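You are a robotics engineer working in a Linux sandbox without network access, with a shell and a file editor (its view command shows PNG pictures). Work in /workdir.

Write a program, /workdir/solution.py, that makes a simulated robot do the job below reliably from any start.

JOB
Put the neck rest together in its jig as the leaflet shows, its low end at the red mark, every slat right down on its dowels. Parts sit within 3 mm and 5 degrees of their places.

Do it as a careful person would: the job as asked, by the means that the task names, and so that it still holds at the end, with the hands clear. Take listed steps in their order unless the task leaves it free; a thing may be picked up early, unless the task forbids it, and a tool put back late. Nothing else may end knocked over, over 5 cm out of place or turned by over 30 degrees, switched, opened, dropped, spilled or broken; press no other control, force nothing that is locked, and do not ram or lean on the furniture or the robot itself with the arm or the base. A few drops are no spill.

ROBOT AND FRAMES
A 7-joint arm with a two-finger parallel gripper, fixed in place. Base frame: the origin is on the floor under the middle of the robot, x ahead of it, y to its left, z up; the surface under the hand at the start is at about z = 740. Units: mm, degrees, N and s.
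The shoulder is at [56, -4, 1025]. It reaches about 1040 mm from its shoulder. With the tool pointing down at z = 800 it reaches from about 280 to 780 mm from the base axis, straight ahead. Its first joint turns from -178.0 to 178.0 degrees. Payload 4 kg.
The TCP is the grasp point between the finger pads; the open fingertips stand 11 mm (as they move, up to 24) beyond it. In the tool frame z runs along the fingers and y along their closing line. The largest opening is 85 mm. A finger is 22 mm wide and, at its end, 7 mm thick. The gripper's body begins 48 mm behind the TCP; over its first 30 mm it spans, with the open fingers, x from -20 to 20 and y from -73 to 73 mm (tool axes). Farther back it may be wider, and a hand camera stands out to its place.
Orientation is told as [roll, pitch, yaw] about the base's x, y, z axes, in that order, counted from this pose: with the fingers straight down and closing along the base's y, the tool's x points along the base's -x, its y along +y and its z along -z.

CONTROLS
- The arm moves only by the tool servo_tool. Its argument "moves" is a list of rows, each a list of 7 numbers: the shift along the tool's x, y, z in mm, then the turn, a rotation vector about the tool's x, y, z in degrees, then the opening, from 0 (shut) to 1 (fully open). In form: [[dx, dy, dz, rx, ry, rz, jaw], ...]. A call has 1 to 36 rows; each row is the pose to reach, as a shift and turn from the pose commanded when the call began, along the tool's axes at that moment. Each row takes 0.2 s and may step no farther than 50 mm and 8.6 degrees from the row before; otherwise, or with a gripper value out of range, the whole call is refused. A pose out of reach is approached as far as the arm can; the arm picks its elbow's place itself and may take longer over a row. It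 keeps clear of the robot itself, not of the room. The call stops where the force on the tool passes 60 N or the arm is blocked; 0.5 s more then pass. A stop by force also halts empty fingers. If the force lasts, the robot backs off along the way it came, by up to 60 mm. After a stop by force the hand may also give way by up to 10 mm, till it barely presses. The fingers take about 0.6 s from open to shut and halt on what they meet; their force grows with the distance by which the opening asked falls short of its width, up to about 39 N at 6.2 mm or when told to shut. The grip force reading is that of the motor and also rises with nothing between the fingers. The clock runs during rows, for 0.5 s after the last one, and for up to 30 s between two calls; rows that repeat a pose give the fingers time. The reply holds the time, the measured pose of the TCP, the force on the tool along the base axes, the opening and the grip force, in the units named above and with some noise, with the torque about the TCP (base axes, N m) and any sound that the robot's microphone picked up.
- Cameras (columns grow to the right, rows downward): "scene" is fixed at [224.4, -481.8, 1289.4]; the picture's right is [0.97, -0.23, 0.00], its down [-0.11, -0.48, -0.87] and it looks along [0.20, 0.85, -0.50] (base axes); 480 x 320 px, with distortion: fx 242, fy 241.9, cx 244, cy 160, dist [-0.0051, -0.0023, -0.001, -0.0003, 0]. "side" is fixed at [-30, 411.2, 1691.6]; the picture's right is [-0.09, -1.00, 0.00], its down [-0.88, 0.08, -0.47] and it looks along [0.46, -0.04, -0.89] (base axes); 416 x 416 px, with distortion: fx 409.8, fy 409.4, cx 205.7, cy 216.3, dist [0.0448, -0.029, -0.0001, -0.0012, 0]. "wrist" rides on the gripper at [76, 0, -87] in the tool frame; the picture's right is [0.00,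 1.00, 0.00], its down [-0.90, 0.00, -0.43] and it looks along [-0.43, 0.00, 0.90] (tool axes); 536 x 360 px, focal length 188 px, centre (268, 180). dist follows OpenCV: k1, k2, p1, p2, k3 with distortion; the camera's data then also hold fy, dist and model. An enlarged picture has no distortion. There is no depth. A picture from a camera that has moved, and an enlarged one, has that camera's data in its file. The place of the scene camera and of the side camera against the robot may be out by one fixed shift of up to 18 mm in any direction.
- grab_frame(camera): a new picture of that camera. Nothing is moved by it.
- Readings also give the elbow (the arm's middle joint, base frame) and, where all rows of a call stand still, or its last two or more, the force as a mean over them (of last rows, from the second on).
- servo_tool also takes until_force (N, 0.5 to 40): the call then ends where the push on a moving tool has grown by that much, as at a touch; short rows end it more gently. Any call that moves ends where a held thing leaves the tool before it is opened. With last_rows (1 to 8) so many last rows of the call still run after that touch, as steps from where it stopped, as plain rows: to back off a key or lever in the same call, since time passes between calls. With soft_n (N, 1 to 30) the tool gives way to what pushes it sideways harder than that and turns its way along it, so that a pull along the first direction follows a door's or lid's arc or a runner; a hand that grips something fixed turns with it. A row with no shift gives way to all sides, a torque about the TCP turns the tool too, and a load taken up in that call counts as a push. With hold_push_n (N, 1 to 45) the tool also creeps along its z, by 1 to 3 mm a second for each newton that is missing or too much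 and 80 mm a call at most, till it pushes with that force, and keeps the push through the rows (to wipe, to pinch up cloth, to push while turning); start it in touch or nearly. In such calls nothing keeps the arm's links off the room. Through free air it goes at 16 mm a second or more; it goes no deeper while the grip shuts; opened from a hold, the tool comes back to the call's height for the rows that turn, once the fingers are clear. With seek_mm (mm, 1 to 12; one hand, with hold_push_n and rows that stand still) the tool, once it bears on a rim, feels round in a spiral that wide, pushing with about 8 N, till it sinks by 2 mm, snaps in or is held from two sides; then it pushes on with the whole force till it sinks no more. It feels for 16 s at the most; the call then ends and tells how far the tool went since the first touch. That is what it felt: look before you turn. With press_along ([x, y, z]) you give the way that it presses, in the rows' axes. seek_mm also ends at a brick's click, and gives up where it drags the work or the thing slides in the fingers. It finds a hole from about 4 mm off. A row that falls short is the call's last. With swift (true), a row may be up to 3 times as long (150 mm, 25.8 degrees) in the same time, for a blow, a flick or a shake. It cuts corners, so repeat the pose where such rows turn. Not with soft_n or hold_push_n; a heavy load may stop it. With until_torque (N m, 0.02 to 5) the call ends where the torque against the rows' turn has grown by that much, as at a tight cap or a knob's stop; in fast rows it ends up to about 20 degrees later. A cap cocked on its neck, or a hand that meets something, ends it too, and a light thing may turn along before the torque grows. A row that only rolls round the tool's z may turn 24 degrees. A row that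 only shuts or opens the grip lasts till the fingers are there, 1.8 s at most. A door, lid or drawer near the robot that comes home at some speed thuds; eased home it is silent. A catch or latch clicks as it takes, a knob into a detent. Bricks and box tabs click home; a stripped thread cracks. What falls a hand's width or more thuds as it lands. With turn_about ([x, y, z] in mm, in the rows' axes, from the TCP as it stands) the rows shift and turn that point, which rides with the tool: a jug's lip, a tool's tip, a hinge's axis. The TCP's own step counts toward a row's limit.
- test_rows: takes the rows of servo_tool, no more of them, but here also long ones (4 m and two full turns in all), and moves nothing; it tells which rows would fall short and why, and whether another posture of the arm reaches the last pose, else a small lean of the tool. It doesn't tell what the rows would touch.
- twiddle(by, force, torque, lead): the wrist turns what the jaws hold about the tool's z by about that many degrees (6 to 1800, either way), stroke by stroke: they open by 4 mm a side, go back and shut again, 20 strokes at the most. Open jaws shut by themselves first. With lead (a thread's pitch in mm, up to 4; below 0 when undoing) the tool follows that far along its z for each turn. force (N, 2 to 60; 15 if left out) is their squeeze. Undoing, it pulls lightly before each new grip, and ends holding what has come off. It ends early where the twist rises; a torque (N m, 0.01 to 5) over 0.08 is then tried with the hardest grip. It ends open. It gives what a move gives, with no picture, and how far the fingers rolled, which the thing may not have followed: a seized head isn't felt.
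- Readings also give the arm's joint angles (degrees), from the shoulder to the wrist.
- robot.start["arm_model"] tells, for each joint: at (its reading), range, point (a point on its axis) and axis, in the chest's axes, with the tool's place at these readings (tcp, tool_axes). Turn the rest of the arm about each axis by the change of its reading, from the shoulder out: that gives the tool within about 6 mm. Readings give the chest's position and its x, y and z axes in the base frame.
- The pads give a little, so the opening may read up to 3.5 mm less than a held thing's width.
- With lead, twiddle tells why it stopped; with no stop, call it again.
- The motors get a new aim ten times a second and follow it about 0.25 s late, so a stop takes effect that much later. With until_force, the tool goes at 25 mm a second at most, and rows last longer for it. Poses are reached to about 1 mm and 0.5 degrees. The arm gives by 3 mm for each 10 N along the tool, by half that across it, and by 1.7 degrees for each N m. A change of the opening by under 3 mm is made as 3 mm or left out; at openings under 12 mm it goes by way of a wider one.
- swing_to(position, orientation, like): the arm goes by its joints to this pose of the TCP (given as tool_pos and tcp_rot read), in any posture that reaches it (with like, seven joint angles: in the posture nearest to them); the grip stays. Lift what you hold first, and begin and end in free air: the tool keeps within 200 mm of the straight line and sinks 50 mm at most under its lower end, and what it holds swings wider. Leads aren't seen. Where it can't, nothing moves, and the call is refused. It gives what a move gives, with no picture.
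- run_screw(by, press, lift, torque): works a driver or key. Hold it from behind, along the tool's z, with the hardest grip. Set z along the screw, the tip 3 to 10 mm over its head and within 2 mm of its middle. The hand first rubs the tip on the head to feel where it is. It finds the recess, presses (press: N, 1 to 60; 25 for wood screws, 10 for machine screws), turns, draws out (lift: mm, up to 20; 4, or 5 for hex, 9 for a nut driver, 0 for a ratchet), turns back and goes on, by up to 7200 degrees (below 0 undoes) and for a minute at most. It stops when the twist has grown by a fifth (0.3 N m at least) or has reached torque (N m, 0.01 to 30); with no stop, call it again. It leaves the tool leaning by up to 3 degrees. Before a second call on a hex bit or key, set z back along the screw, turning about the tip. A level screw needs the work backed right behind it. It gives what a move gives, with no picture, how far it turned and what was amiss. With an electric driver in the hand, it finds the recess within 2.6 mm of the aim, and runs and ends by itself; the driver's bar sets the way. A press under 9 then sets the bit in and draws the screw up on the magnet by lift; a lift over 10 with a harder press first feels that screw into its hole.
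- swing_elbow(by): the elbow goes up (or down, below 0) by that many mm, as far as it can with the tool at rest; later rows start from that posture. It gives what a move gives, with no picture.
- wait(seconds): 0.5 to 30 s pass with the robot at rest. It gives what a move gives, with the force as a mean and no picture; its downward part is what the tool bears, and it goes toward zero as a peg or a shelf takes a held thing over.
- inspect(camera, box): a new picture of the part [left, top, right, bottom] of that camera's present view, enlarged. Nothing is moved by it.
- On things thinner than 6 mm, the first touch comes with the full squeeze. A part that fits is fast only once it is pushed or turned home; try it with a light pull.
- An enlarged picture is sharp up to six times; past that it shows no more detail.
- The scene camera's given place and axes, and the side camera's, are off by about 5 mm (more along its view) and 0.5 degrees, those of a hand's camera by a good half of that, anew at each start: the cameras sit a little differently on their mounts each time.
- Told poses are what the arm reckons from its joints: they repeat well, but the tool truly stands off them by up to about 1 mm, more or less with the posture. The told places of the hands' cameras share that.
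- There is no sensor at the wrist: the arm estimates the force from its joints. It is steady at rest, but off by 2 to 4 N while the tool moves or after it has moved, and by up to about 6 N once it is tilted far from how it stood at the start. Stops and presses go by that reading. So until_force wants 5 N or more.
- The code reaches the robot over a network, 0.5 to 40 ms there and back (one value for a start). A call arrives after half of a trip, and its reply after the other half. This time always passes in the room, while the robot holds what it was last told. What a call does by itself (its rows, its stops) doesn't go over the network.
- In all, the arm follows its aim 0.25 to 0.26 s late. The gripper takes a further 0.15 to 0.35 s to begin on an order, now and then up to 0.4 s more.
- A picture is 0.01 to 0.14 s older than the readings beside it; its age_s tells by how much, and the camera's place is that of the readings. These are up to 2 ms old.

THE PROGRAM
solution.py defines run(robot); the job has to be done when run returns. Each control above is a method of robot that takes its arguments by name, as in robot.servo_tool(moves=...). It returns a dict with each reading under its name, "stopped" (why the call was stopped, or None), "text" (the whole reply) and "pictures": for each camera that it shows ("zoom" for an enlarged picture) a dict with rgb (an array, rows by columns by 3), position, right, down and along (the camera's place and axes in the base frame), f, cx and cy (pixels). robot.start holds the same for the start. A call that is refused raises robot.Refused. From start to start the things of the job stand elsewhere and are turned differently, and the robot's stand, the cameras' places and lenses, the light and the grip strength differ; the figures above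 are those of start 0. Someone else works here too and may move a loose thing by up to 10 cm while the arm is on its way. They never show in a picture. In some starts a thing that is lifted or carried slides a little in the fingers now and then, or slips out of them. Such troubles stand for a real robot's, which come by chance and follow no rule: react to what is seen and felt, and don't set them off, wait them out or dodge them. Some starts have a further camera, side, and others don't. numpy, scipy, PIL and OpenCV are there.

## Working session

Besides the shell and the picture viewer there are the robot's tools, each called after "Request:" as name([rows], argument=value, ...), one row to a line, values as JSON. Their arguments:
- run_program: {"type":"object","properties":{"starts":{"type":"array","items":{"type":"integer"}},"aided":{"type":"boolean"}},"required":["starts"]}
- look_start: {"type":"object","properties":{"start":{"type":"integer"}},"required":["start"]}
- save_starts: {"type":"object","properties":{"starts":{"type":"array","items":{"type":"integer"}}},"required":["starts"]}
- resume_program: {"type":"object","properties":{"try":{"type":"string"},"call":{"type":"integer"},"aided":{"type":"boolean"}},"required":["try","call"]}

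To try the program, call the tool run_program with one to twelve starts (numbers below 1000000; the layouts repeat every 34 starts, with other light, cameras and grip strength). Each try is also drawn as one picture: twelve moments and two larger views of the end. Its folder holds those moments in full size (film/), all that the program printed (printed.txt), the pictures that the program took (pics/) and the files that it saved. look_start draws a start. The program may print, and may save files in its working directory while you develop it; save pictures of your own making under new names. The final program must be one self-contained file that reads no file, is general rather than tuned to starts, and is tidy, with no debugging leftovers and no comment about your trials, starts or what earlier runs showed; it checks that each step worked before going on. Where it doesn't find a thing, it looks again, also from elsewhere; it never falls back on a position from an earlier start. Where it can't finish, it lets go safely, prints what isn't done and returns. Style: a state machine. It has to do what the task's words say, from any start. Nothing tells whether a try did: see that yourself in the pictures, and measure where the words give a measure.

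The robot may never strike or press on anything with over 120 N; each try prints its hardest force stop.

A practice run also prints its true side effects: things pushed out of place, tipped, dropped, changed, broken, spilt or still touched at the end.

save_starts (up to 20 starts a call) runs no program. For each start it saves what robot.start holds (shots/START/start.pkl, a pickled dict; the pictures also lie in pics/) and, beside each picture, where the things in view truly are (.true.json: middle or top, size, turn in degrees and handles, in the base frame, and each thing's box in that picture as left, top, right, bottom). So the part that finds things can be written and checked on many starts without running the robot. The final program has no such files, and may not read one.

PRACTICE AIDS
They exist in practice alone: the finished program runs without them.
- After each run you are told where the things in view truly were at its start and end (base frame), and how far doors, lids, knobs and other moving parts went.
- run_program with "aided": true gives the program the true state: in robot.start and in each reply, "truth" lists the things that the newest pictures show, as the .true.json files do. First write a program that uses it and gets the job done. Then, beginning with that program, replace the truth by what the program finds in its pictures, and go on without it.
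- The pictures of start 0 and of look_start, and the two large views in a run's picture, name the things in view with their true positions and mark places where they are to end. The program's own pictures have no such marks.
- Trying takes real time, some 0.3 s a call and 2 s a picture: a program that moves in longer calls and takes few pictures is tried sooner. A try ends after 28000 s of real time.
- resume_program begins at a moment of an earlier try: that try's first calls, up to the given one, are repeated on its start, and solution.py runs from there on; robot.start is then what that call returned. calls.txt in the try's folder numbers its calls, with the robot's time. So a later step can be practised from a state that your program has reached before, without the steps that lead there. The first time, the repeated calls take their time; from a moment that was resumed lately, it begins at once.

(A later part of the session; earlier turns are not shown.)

```bash
cd /workdir && cmp solution.py final_056.py && wc -l solution.py && ls runs | tail -20 && grep -n "truth\|open(\|imwrite\|pickle" solution.py | head
```

```text
1836 solution.py
056_start1023
056_start1024
056_start1025
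056_start1026
056_start1027
056_start1028
056_start1029
056_start1030
056_start1031
057_start1032
057_start1033
057_start1034
057_start1035
057_start1036
057_start1037
057_start1038
057_start1039
057_start1040
057_start1041
057_start1042
```

Request:
run_program(starts=[1043,1044,1045,1046,1047,1048,1049,1050,1051,1052,1053])

```text
start 1043: the program ran to its end; ended at 510 s after 278 calls; force stops 0; side effects: none; picture: runs/058_start1043/film.png
truly, at the start (base frame, mm): notched stretcher middle [306.0, 429.0, 754.0], turned 46.0 degrees; notched stretcher middle [278.0, 477.0, 754.0], turned 48.0 degrees; dowelled cheek middle [233.0, 651.0, 793.0], turned -40.0 degrees; dowelled cheek middle [157.0, 673.0, 793.0], turned -40.0 degrees; pale drilled slat middle [576.0, 175.0, 747.0], turned 37.0 degrees; dark drilled slat middle [701.0, 41.0, 747.0], turned 47.0 degrees; pale drilled slat middle [617.0, 116.0, 747.0], turned 46.0 degrees; pale drilled slat middle [645.0, 61.0, 747.0], turned 46.0 degrees; pale drilled slat middle [217.0, 480.0, 747.0], turned 44.0 degrees; dark drilled slat middle [197.0, 538.0, 747.0], turned 45.0 degrees; pale drilled slat middle [742.0, -29.0, 747.0], turned -131.0 degrees
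truly, at the end (base frame, mm): notched stretcher middle [492.0, 350.0, 766.0], turned -45.0 degrees; notched stretcher middle [393.0, 251.0, 766.0], turned -45.0 degrees; dowelled cheek middle [513.0, 230.0, 805.0], turned -45.0 degrees; dowelled cheek middle [372.0, 371.0, 805.0], turned -45.0 degrees; pale drilled slat middle [360.0, 218.0, 793.0], turned -45.0 degrees; dark drilled slat middle [495.0, 353.0, 847.0], turned -45.0 degrees; pale drilled slat middle [415.0, 272.0, 807.0], turned -45.0 degrees; pale drilled slat middle [441.0, 299.0, 820.0], turned -45.0 degrees; pale drilled slat middle [524.0, 382.0, 851.0], turned -45.0 degrees; dark drilled slat middle [388.0, 245.0, 798.0], turned -45.0 degrees; pale drilled slat middle [467.0, 325.0, 835.0], turned 135.0 degrees; leaflet middle [694.0, 484.0, 873.0], turned -56.0 degrees

start 1044: the program ran to its end; ended at 502 s after 272 calls; force stops 0; side effects: none; picture: runs/058_start1044/film.png
truly, at the start (base frame, mm): notched stretcher middle [336.0, 455.0, 754.0], turned 50.0 degrees; notched stretcher middle [276.0, 459.0, 754.0], turned 45.0 degrees; dowelled cheek middle [147.0, 579.0, 793.0], turned -45.0 degrees; dowelled cheek middle [89.0, 635.0, 793.0], turned -45.0 degrees; pale drilled slat middle [623.0, 218.0, 747.0], turned 44.0 degrees; dark drilled slat middle [706.0, 32.0, 747.0], turned 46.0 degrees; pale drilled slat middle [641.0, 143.0, 747.0], turned 42.0 degrees; pale drilled slat middle [643.0, 53.0, 747.0], turned 43.0 degrees; pale drilled slat middle [277.0, 524.0, 747.0], turned 44.0 degrees; dark drilled slat middle [174.0, 521.0, 747.0], turned -132.0 degrees; pale drilled slat middle [739.0, -45.0, 747.0], turned 58.0 degrees
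truly, at the end (base frame, mm): notched stretcher middle [492.0, 350.0, 766.0], turned -45.0 degrees; notched stretcher middle [392.0, 252.0, 766.0], turned -45.0 degrees; dowelled cheek middle [513.0, 230.0, 805.0], turned -45.0 degrees; dowelled cheek middle [371.0, 372.0, 805.0], turned -45.0 degrees; pale drilled slat middle [359.0, 219.0, 793.0], turned -45.0 degrees; dark drilled slat middle [387.0, 246.0, 798.0], turned -45.0 degrees; pale drilled slat middle [414.0, 273.0, 807.0], turned -45.0 degrees; pale drilled slat middle [440.0, 299.0, 820.0], turned -45.0 degrees; pale drilled slat middle [466.0, 325.0, 835.0], turned -45.0 degrees; dark drilled slat middle [494.0, 353.0, 847.0], turned 135.0 degrees; pale drilled slat middle [524.0, 382.0, 851.0], turned -45.0 degrees

start 1045: the program ran to its end; ended at 583 s after 300 calls; force stops 0; side effects: none; picture: runs/058_start1045/film.png
truly, at the start (base frame, mm): notched stretcher middle [423.0, 133.0, 754.0], turned -5.0 degrees; notched stretcher middle [470.0, 179.0, 754.0], turned 0.0 degrees; dowelled cheek middle [509.0, 347.0, 793.0], turned -92.0 degrees; dowelled cheek middle [482.0, 412.0, 793.0], turned -99.0 degrees; pale drilled slat middle [515.0, -237.0, 747.0], turned -6.0 degrees; dark drilled slat middle [484.0, -427.0, 747.0], turned -1.0 degrees; pale drilled slat middle [473.0, -301.0, 747.0], turned -2.0 degrees; pale drilled slat middle [491.0, -355.0, 747.0], turned 0.0 degrees; pale drilled slat middle [507.0, 222.0, 747.0], turned 2.0 degrees; dark drilled slat middle [503.0, 290.0, 747.0], turned 0.0 degrees; pale drilled slat middle [481.0, -522.0, 747.0], turned 18.0 degrees
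truly, at the end (base frame, mm): notched stretcher middle [545.0, -50.0, 766.0], turned -90.0 degrees; notched stretcher middle [405.0, -50.0, 766.0], turned -90.0 degrees; dowelled cheek middle [475.0, 50.0, 805.0], turned -90.0 degrees; dowelled cheek middle [474.0, -150.0, 805.0], turned -90.0 degrees; pale drilled slat middle [358.0, -50.0, 793.0], turned 90.0 degrees; dark drilled slat middle [397.0, -50.0, 798.0], turned -90.0 degrees; pale drilled slat middle [435.0, -50.0, 807.0], turned -90.0 degrees; pale drilled slat middle [472.0, -51.0, 820.0], turned -90.0 degrees; pale drilled slat middle [590.0, -50.0, 851.0], turned -90.0 degrees; dark drilled slat middle [549.0, -51.0, 847.0], turned -90.0 degrees; pale drilled slat middle [509.0, -50.0, 835.0], turned -90.0 degrees; leaflet middle [829.0, -92.0, 873.0], turned -97.0 degrees
In state 'insert': the part slipped out of the fingers

start 1046: the program ran to its end; ended at 543 s after 282 calls; force stops 0; side effects: none; picture: runs/058_start1046/film.png
truly, at the start (base frame, mm): notched stretcher middle [352.0, 374.0, 754.0], turned 45.0 degrees; notched stretcher middle [349.0, 466.0, 754.0], turned 51.0 degrees; dowelled cheek middle [236.0, 583.0, 793.0], turned -45.0 degrees; dowelled cheek middle [180.0, 630.0, 793.0], turned -46.0 degrees; pale drilled slat middle [642.0, 181.0, 747.0], turned 47.0 degrees; dark drilled slat middle [842.0, 66.0, 747.0], turned 42.0 degrees; pale drilled slat middle [726.0, 171.0, 747.0], turned 46.0 degrees; pale drilled slat middle [740.0, 93.0, 747.0], turned 45.0 degrees; pale drilled slat middle [282.0, 475.0, 747.0], turned 46.0 degrees; dark drilled slat middle [251.0, 524.0, 747.0], turned 46.0 degrees; pale drilled slat middle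 [819.0, -47.0, 747.0], turned 43.0 degrees
truly, at the end (base frame, mm): notched stretcher middle [562.0, 351.0, 766.0], turned -45.0 degrees; notched stretcher middle [464.0, 251.0, 766.0], turned -45.0 degrees; dowelled cheek middle [584.0, 230.0, 805.0], turned -45.0 degrees; dowelled cheek middle [442.0, 372.0, 805.0], turned -45.0 degrees; pale drilled slat middle [431.0, 218.0, 793.0], turned -45.0 degrees; dark drilled slat middle [565.0, 354.0, 847.0], turned -45.0 degrees; pale drilled slat middle [485.0, 273.0, 807.0], turned -45.0 degrees; pale drilled slat middle [512.0, 299.0, 820.0], turned -45.0 degrees; pale drilled slat middle [594.0, 383.0, 851.0], turned -45.0 degrees; dark drilled slat middle [459.0, 246.0, 798.0], turned -45.0 degrees; pale drilled slat middle [538.0, 325.0, 835.0], turned -45.0 degrees
In state 'approach': the part is no longer where it was seen

start 1047: the program ran to its end; ended at 622 s after 314 calls; force stops 0; side effects: none; picture: runs/058_start1047/film.png
truly, at the start (base frame, mm): notched stretcher middle [254.0, 601.0, 754.0], turned 46.0 degrees; notched stretcher middle [227.0, 628.0, 754.0], turned 43.0 degrees; dowelled cheek middle [134.0, 777.0, 793.0], turned -47.0 degrees; dowelled cheek middle [49.0, 813.0, 793.0], turned -39.0 degrees; pale drilled slat middle [527.0, 339.0, 747.0], turned 41.0 degrees; dark drilled slat middle [693.0, 187.0, 747.0], turned 42.0 degrees; pale drilled slat middle [558.0, 284.0, 747.0], turned 47.0 degrees; pale drilled slat middle [626.0, 253.0, 747.0], turned 43.0 degrees; pale drilled slat middle [190.0, 661.0, 747.0], turned 48.0 degrees; dark drilled slat middle [161.0, 728.0, 747.0], turned 41.0 degrees; pale drilled slat middle [736.0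, 142.0, 747.0], turned 46.0 degrees
truly, at the end (base frame, mm): notched stretcher middle [456.0, 527.0, 766.0], turned 135.0 degrees; notched stretcher middle [357.0, 428.0, 766.0], turned 135.0 degrees; dowelled cheek middle [478.0, 407.0, 805.0], turned -45.0 degrees; dowelled cheek middle [336.0, 548.0, 805.0], turned -45.0 degrees; pale drilled slat middle [325.0, 395.0, 793.0], turned 135.0 degrees; dark drilled slat middle [352.0, 423.0, 798.0], turned 135.0 degrees; pale drilled slat middle [379.0, 450.0, 807.0], turned 135.0 degrees; pale drilled slat middle [405.0, 476.0, 820.0], turned 135.0 degrees; pale drilled slat middle [431.0, 503.0, 835.0], turned 135.0 degrees; dark drilled slat middle [459.0, 531.0, 847.0], turned 135.0 degrees; pale drilled slat middle [488.0, 560.0, 851.0], turned 135.0 degrees
In state 'approach': the part is no longer where it was seen
In state 'insert': the part slipped out of the fingers

start 1048: the program ran to its end; ended at 551 s after 279 calls; force stops 0; side effects: none; picture: runs/058_start1048/film.png
truly, at the start (base frame, mm): notched stretcher middle [248.0, 491.0, 754.0], turned 47.0 degrees; notched stretcher middle [245.0, 563.0, 754.0], turned 50.0 degrees; dowelled cheek middle [117.0, 659.0, 793.0], turned -44.0 degrees; dowelled cheek middle [22.0, 645.0, 793.0], turned -41.0 degrees; pale drilled slat middle [527.0, 256.0, 747.0], turned 50.0 degrees; dark drilled slat middle [722.0, 173.0, 747.0], turned 43.0 degrees; pale drilled slat middle [544.0, 181.0, 747.0], turned 42.0 degrees; pale drilled slat middle [636.0, 169.0, 747.0], turned 43.0 degrees; pale drilled slat middle [149.0, 543.0, 747.0], turned 45.0 degrees; dark drilled slat middle [133.0, 598.0, 747.0], turned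 44.0 degrees; pale drilled slat middle [700.0, 52.0, 747.0], turned 39.0 degrees
truly, at the end (base frame, mm): notched stretcher middle [421.0, 421.0, 766.0], turned 135.0 degrees; notched stretcher middle [322.0, 322.0, 766.0], turned 135.0 degrees; dowelled cheek middle [301.0, 442.0, 805.0], turned -45.0 degrees; dowelled cheek middle [442.0, 301.0, 805.0], turned -45.0 degrees; pale drilled slat middle [289.0, 290.0, 793.0], turned 135.0 degrees; dark drilled slat middle [316.0, 317.0, 798.0], turned 135.0 degrees; pale drilled slat middle [396.0, 396.0, 835.0], turned -45.0 degrees; pale drilled slat middle [343.0, 344.0, 807.0], turned 135.0 degrees; pale drilled slat middle [454.0, 453.0, 851.0], turned 135.0 degrees; dark drilled slat middle [424.0, 424.0, 847.0], turned 135.0 degrees; pale drilled slat middle [370.0, 370.0, 820.0], turned 135.0 degrees; leaflet middle [559.0, 639.0, 873.0], turned -50.0 degrees
In state 'approach': the part is no longer where it was seen

start 1049: the program ran to its end; ended at 575 s after 295 calls; force stops 0; side effects: none; picture: runs/058_start1049/film.png
truly, at the start (base frame, mm): notched stretcher middle [287.0, 468.0, 754.0], turned 38.0 degrees; notched stretcher middle [236.0, 486.0, 754.0], turned 45.0 degrees; dowelled cheek middle [107.0, 603.0, 793.0], turned -47.0 degrees; dowelled cheek middle [61.0, 683.0, 793.0], turned -45.0 degrees; pale drilled slat middle [522.0, 186.0, 747.0], turned 39.0 degrees; dark drilled slat middle [667.0, 86.0, 747.0], turned 47.0 degrees; pale drilled slat middle [575.0, 149.0, 747.0], turned 46.0 degrees; pale drilled slat middle [675.0, 166.0, 747.0], turned 46.0 degrees; pale drilled slat middle [209.0, 524.0, 747.0], turned 46.0 degrees; dark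 drilled slat middle [135.0, 563.0, 747.0], turned 45.0 degrees; pale drilled slat middle [699.0, 10.0, 747.0], turned 38.0 degrees
truly, at the end (base frame, mm): notched stretcher middle [456.0, 385.0, 766.0], turned -45.0 degrees; notched stretcher middle [357.0, 286.0, 766.0], turned -45.0 degrees; dowelled cheek middle [477.0, 265.0, 805.0], turned -45.0 degrees; dowelled cheek middle [336.0, 406.0, 805.0], turned -45.0 degrees; pale drilled slat middle [324.0, 253.0, 793.0], turned -45.0 degrees; dark drilled slat middle [459.0, 388.0, 847.0], turned -45.0 degrees; pale drilled slat middle [379.0, 307.0, 807.0], turned -45.0 degrees; pale drilled slat middle [488.0, 416.0, 851.0], turned -45.0 degrees; pale drilled slat middle [431.0, 360.0, 835.0], turned -45.0 degrees; dark drilled slat middle [352.0, 280.0, 798.0], turned -45.0 degrees; pale drilled slat middle [405.0, 333.0, 820.0], turned -45.0 degrees; leaflet middle [684.0, 555.0, 873.0], turned -34.0 degrees
In state 'insert': the part slipped out of the fingers
In state 'insert': the part slipped out of the fingers

start 1050: the program ran to its end; ended at 597 s after 290 calls; force stops 0; side effects: none; picture: runs/058_start1050/film.png
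truly, at the start (base frame, mm): notched stretcher middle [296.0, 542.0, 754.0], turned 53.0 degrees; notched stretcher middle [31.0, 695.0, 754.0], turned -130.0 degrees; dowelled cheek middle [181.0, 665.0, 793.0], turned -43.0 degrees; dowelled cheek middle [80.0, 636.0, 793.0], turned -47.0 degrees; pale drilled slat middle [582.0, 250.0, 747.0], turned 45.0 degrees; dark drilled slat middle [699.0, 92.0, 747.0], turned -144.0 degrees; pale drilled slat middle [629.0, 189.0, 747.0], turned 46.0 degrees; pale drilled slat middle [621.0, 115.0, 747.0], turned 45.0 degrees; pale drilled slat middle [187.0, 519.0, 747.0], turned 46.0 degrees; dark drilled slat middle [134.0, 553.0, 747.0], turned 45.0 degrees; pale drilled slat middle [746.0, 7.0, 747.0], turned 47.0 degrees
truly, at the end (base frame, mm): notched stretcher middle [456.0, 385.0, 766.0], turned -45.0 degrees; notched stretcher middle [356.0, 286.0, 766.0], turned 135.0 degrees; dowelled cheek middle [335.0, 406.0, 805.0], turned -45.0 degrees; dowelled cheek middle [477.0, 265.0, 805.0], turned -45.0 degrees; pale drilled slat middle [323.0, 254.0, 793.0], turned -45.0 degrees; dark drilled slat middle [351.0, 281.0, 798.0], turned 135.0 degrees; pale drilled slat middle [431.0, 360.0, 835.0], turned -45.0 degrees; pale drilled slat middle [488.0, 416.0, 851.0], turned -45.0 degrees; pale drilled slat middle [404.0, 334.0, 820.0], turned -45.0 degrees; dark drilled slat middle [459.0, 387.0, 847.0], turned -45.0 degrees; pale drilled slat middle [378.0, 308.0, 807.0], turned -45.0 degrees
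In state 'approach': the part is no longer where it was seen

start 1051: the program ran to its end; ended at 490 s after 264 calls; force stops 0; side effects: none; picture: runs/058_start1051/film.png
truly, at the start (base frame, mm): notched stretcher middle [346.0, 466.0, 754.0], turned 41.0 degrees; notched stretcher middle [344.0, 551.0, 754.0], turned 45.0 degrees; dowelled cheek middle [212.0, 647.0, 793.0], turned -45.0 degrees; dowelled cheek middle [151.0, 695.0, 793.0], turned -60.0 degrees; pale drilled slat middle [635.0, 239.0, 747.0], turned 47.0 degrees; dark drilled slat middle [786.0, 98.0, 747.0], turned 42.0 degrees; pale drilled slat middle [736.0, 242.0, 747.0], turned 44.0 degrees; pale drilled slat middle [766.0, 184.0, 747.0], turned 40.0 degrees; pale drilled slat middle [294.0, 562.0, 747.0], turned 45.0 degrees; dark drilled slat middle [250.0, 609.0, 747.0], turned 49.0 degrees; pale drilled slat middle [845.0, 40.0, 747.0], turned 34.0 degrees
truly, at the end (base frame, mm): notched stretcher middle [562.0, 420.0, 766.0], turned -45.0 degrees; notched stretcher middle [463.0, 322.0, 766.0], turned -45.0 degrees; dowelled cheek middle [583.0, 300.0, 805.0], turned -45.0 degrees; dowelled cheek middle [442.0, 442.0, 805.0], turned -45.0 degrees; pale drilled slat middle [430.0, 289.0, 793.0], turned -45.0 degrees; dark drilled slat middle [565.0, 423.0, 847.0], turned -45.0 degrees; pale drilled slat middle [484.0, 343.0, 807.0], turned -45.0 degrees; pale drilled slat middle [537.0, 395.0, 835.0], turned -45.0 degrees; pale drilled slat middle [510.0, 370.0, 820.0], turned -45.0 degrees; dark drilled slat middle [457.0, 316.0, 798.0], turned -45.0 degrees; pale drilled slat middle [595.0, 453.0, 851.0], turned -45.0 degrees

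start 1052: the program ran to its end; ended at 484 s after 265 calls; force stops 0; side effects: none; picture: runs/058_start1052/film.png
truly, at the start (base frame, mm): notched stretcher middle [328.0, 444.0, 754.0], turned 46.0 degrees; notched stretcher middle [304.0, 469.0, 754.0], turned 44.0 degrees; dowelled cheek middle [222.0, 632.0, 793.0], turned -42.0 degrees; dowelled cheek middle [148.0, 661.0, 793.0], turned -38.0 degrees; pale drilled slat middle [596.0, 208.0, 747.0], turned 43.0 degrees; dark drilled slat middle [766.0, 91.0, 747.0], turned 46.0 degrees; pale drilled slat middle [622.0, 150.0, 747.0], turned 44.0 degrees; pale drilled slat middle [711.0, 119.0, 747.0], turned 45.0 degrees; pale drilled slat middle [276.0, 540.0, 747.0], turned 43.0 degrees; dark drilled slat middle [233.0, 574.0, 747.0], turned 45.0 degrees; pale drilled slat middle [858.0, 82.0, 747.0], turned 50.0 degrees
truly, at the end (base frame, mm): notched stretcher middle [527.0, 386.0, 766.0], turned -45.0 degrees; notched stretcher middle [428.0, 286.0, 766.0], turned -45.0 degrees; dowelled cheek middle [549.0, 265.0, 805.0], turned -45.0 degrees; dowelled cheek middle [407.0, 407.0, 805.0], turned -45.0 degrees; pale drilled slat middle [396.0, 254.0, 793.0], turned -45.0 degrees; dark drilled slat middle [531.0, 389.0, 847.0], turned -45.0 degrees; pale drilled slat middle [450.0, 308.0, 807.0], turned -45.0 degrees; pale drilled slat middle [503.0, 360.0, 835.0], turned -45.0 degrees; pale drilled slat middle [476.0, 334.0, 820.0], turned -45.0 degrees; dark drilled slat middle [423.0, 281.0, 798.0], turned -45.0 degrees; pale drilled slat middle [560.0, 418.0, 851.0], turned -45.0 degrees

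start 1053: the program ran to its end; ended at 510 s after 271 calls; force stops 0; side effects: none; picture: runs/058_start1053/film.png
truly, at the start (base frame, mm): notched stretcher middle [447.0, 79.0, 754.0], turned 8.0 degrees; notched stretcher middle [470.0, 129.0, 754.0], turned 0.0 degrees; dowelled cheek middle [465.0, 288.0, 793.0], turned -92.0 degrees; dowelled cheek middle [542.0, 386.0, 793.0], turned -106.0 degrees; pale drilled slat middle [462.0, -281.0, 747.0], turned -3.0 degrees; dark drilled slat middle [500.0, -470.0, 747.0], turned -3.0 degrees; pale drilled slat middle [475.0, -349.0, 747.0], turned 4.0 degrees; pale drilled slat middle [454.0, -405.0, 747.0], turned -1.0 degrees; pale drilled slat middle [601.0, 178.0, 747.0], turned 3.0 degrees; dark drilled slat middle [470.0, 241.0, 747.0], turned 0.0 degrees; pale drilled slat middle [471.0, -554.0, 747.0], turned 8.0 degrees; leaflet middle [835.0, -231.0, 873.0], turned -99.0 degrees
truly, at the end (base frame, mm): notched stretcher middle [545.0, -100.0, 766.0], turned -90.0 degrees; notched stretcher middle [405.0, -100.0, 766.0], turned -90.0 degrees; dowelled cheek middle [475.0, -200.0, 805.0], turned -90.0 degrees; dowelled cheek middle [474.0, -1.0, 805.0], turned -90.0 degrees; pale drilled slat middle [358.0, -101.0, 793.0], turned -90.0 degrees; dark drilled slat middle [397.0, -101.0, 798.0], turned -90.0 degrees; pale drilled slat middle [435.0, -100.0, 807.0], turned 90.0 degrees; pale drilled slat middle [472.0, -100.0, 820.0], turned 90.0 degrees; pale drilled slat middle [590.0, -100.0, 851.0], turned -90.0 degrees; dark drilled slat middle [549.0, -101.0, 847.0], turned -90.0 degrees; pale drilled slat middle [509.0, -100.0, 835.0], turned 90.0 degrees
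```

View /workdir/runs/058_start1049/film.png

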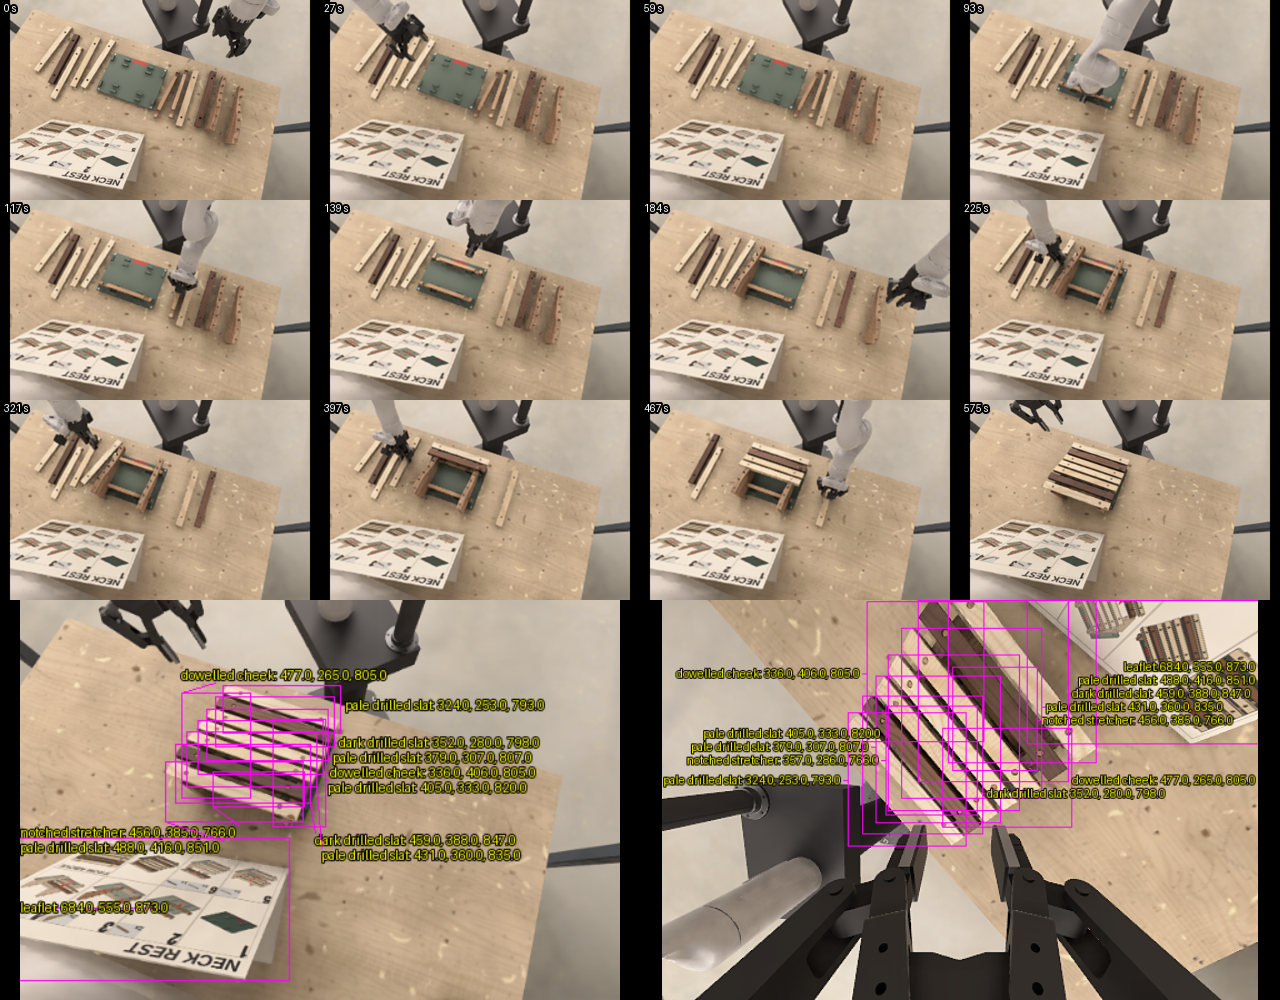

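View /workdir/runs/058_start1053/film.png

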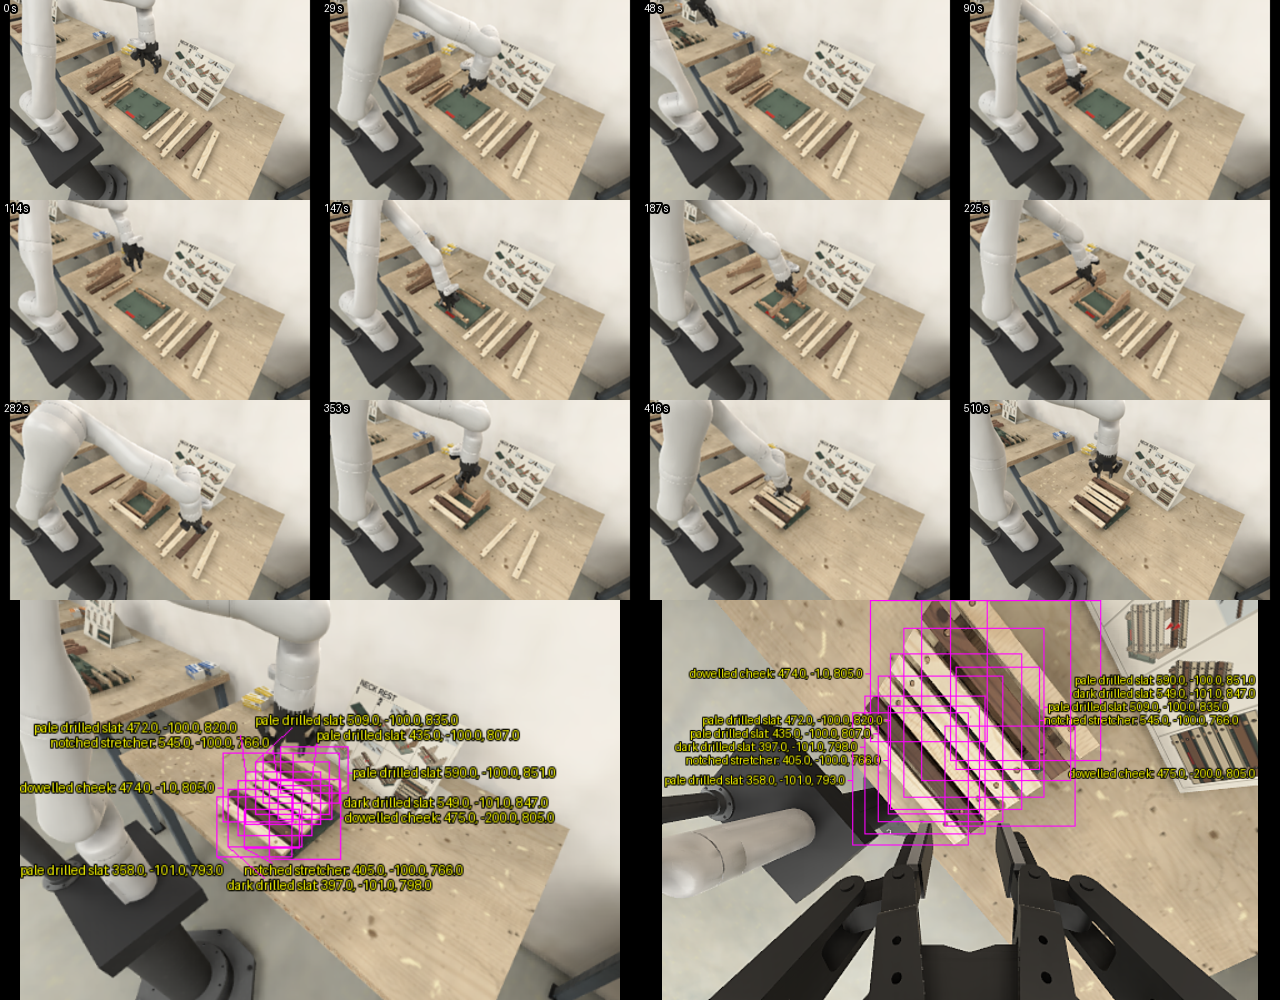

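```bash
cd /workdir && for d in runs/05[5-8]_start10*; do n=$(grep -c "slipped" $d/printed.txt); m=$(grep -c "no longer" $d/printed.txt); o=$(grep -v "slipped\|no longer" $d/printed.txt | wc -l); echo "$d slips=$n moved=$m other=$o"; done; ls -d runs/*_start10[2-5]? | wc -l; cmp solution.py final_056.py && echo same
```

```text
runs/056_start1020 slips=0 moved=0 other=0
runs/056_start1021 slips=1 moved=0 other=0
runs/056_start1022 slips=0 moved=0 other=0
runs/056_start1023 slips=2 moved=0 other=0
runs/056_start1024 slips=1 moved=1 other=0
runs/056_start1025 slips=0 moved=1 other=0
runs/056_start1026 slips=1 moved=0 other=0
runs/056_start1027 slips=0 moved=0 other=0
runs/056_start1028 slips=1 moved=1 other=0
runs/056_start1029 slips=0 moved=1 other=0
runs/056_start1030 slips=1 moved=0 other=0
runs/056_start1031 slips=0 moved=0 other=0
runs/057_start1032 slips=0 moved=0 other=0
runs/057_start1033 slips=1 moved=0 other=0
runs/057_start1034 slips=0 moved=0 other=0
runs/057_start1035 slips=0 moved=0 other=0
runs/057_start1036 slips=0 moved=0 other=0
runs/057_start1037 slips=0 moved=0 other=0
runs/057_start1038 slips=0 moved=0 other=0
runs/057_start1039 slips=0 moved=0 other=0
runs/057_start1040 slips=0 moved=0 other=0
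runs/057_start1041 slips=0 moved=0 other=0
runs/057_start1042 slips=0 moved=1 other=0
runs/058_start1043 slips=0 moved=0 other=0
runs/058_start1044 slips=0 moved=0 other=0
runs/058_start1045 slips=1 moved=0 other=0
runs/058_start1046 slips=0 moved=1 other=0
runs/058_start1047 slips=1 moved=1 other=0
runs/058_start1048 slips=0 moved=1 other=0
runs/058_start1049 slips=2 moved=0 other=0
runs/058_start1050 slips=0 moved=1 other=0
runs/058_start1051 slips=0 moved=0 other=0
runs/058_start1052 slips=0 moved=0 other=0
runs/058_start1053 slips=0 moved=0 other=0
34
same
```

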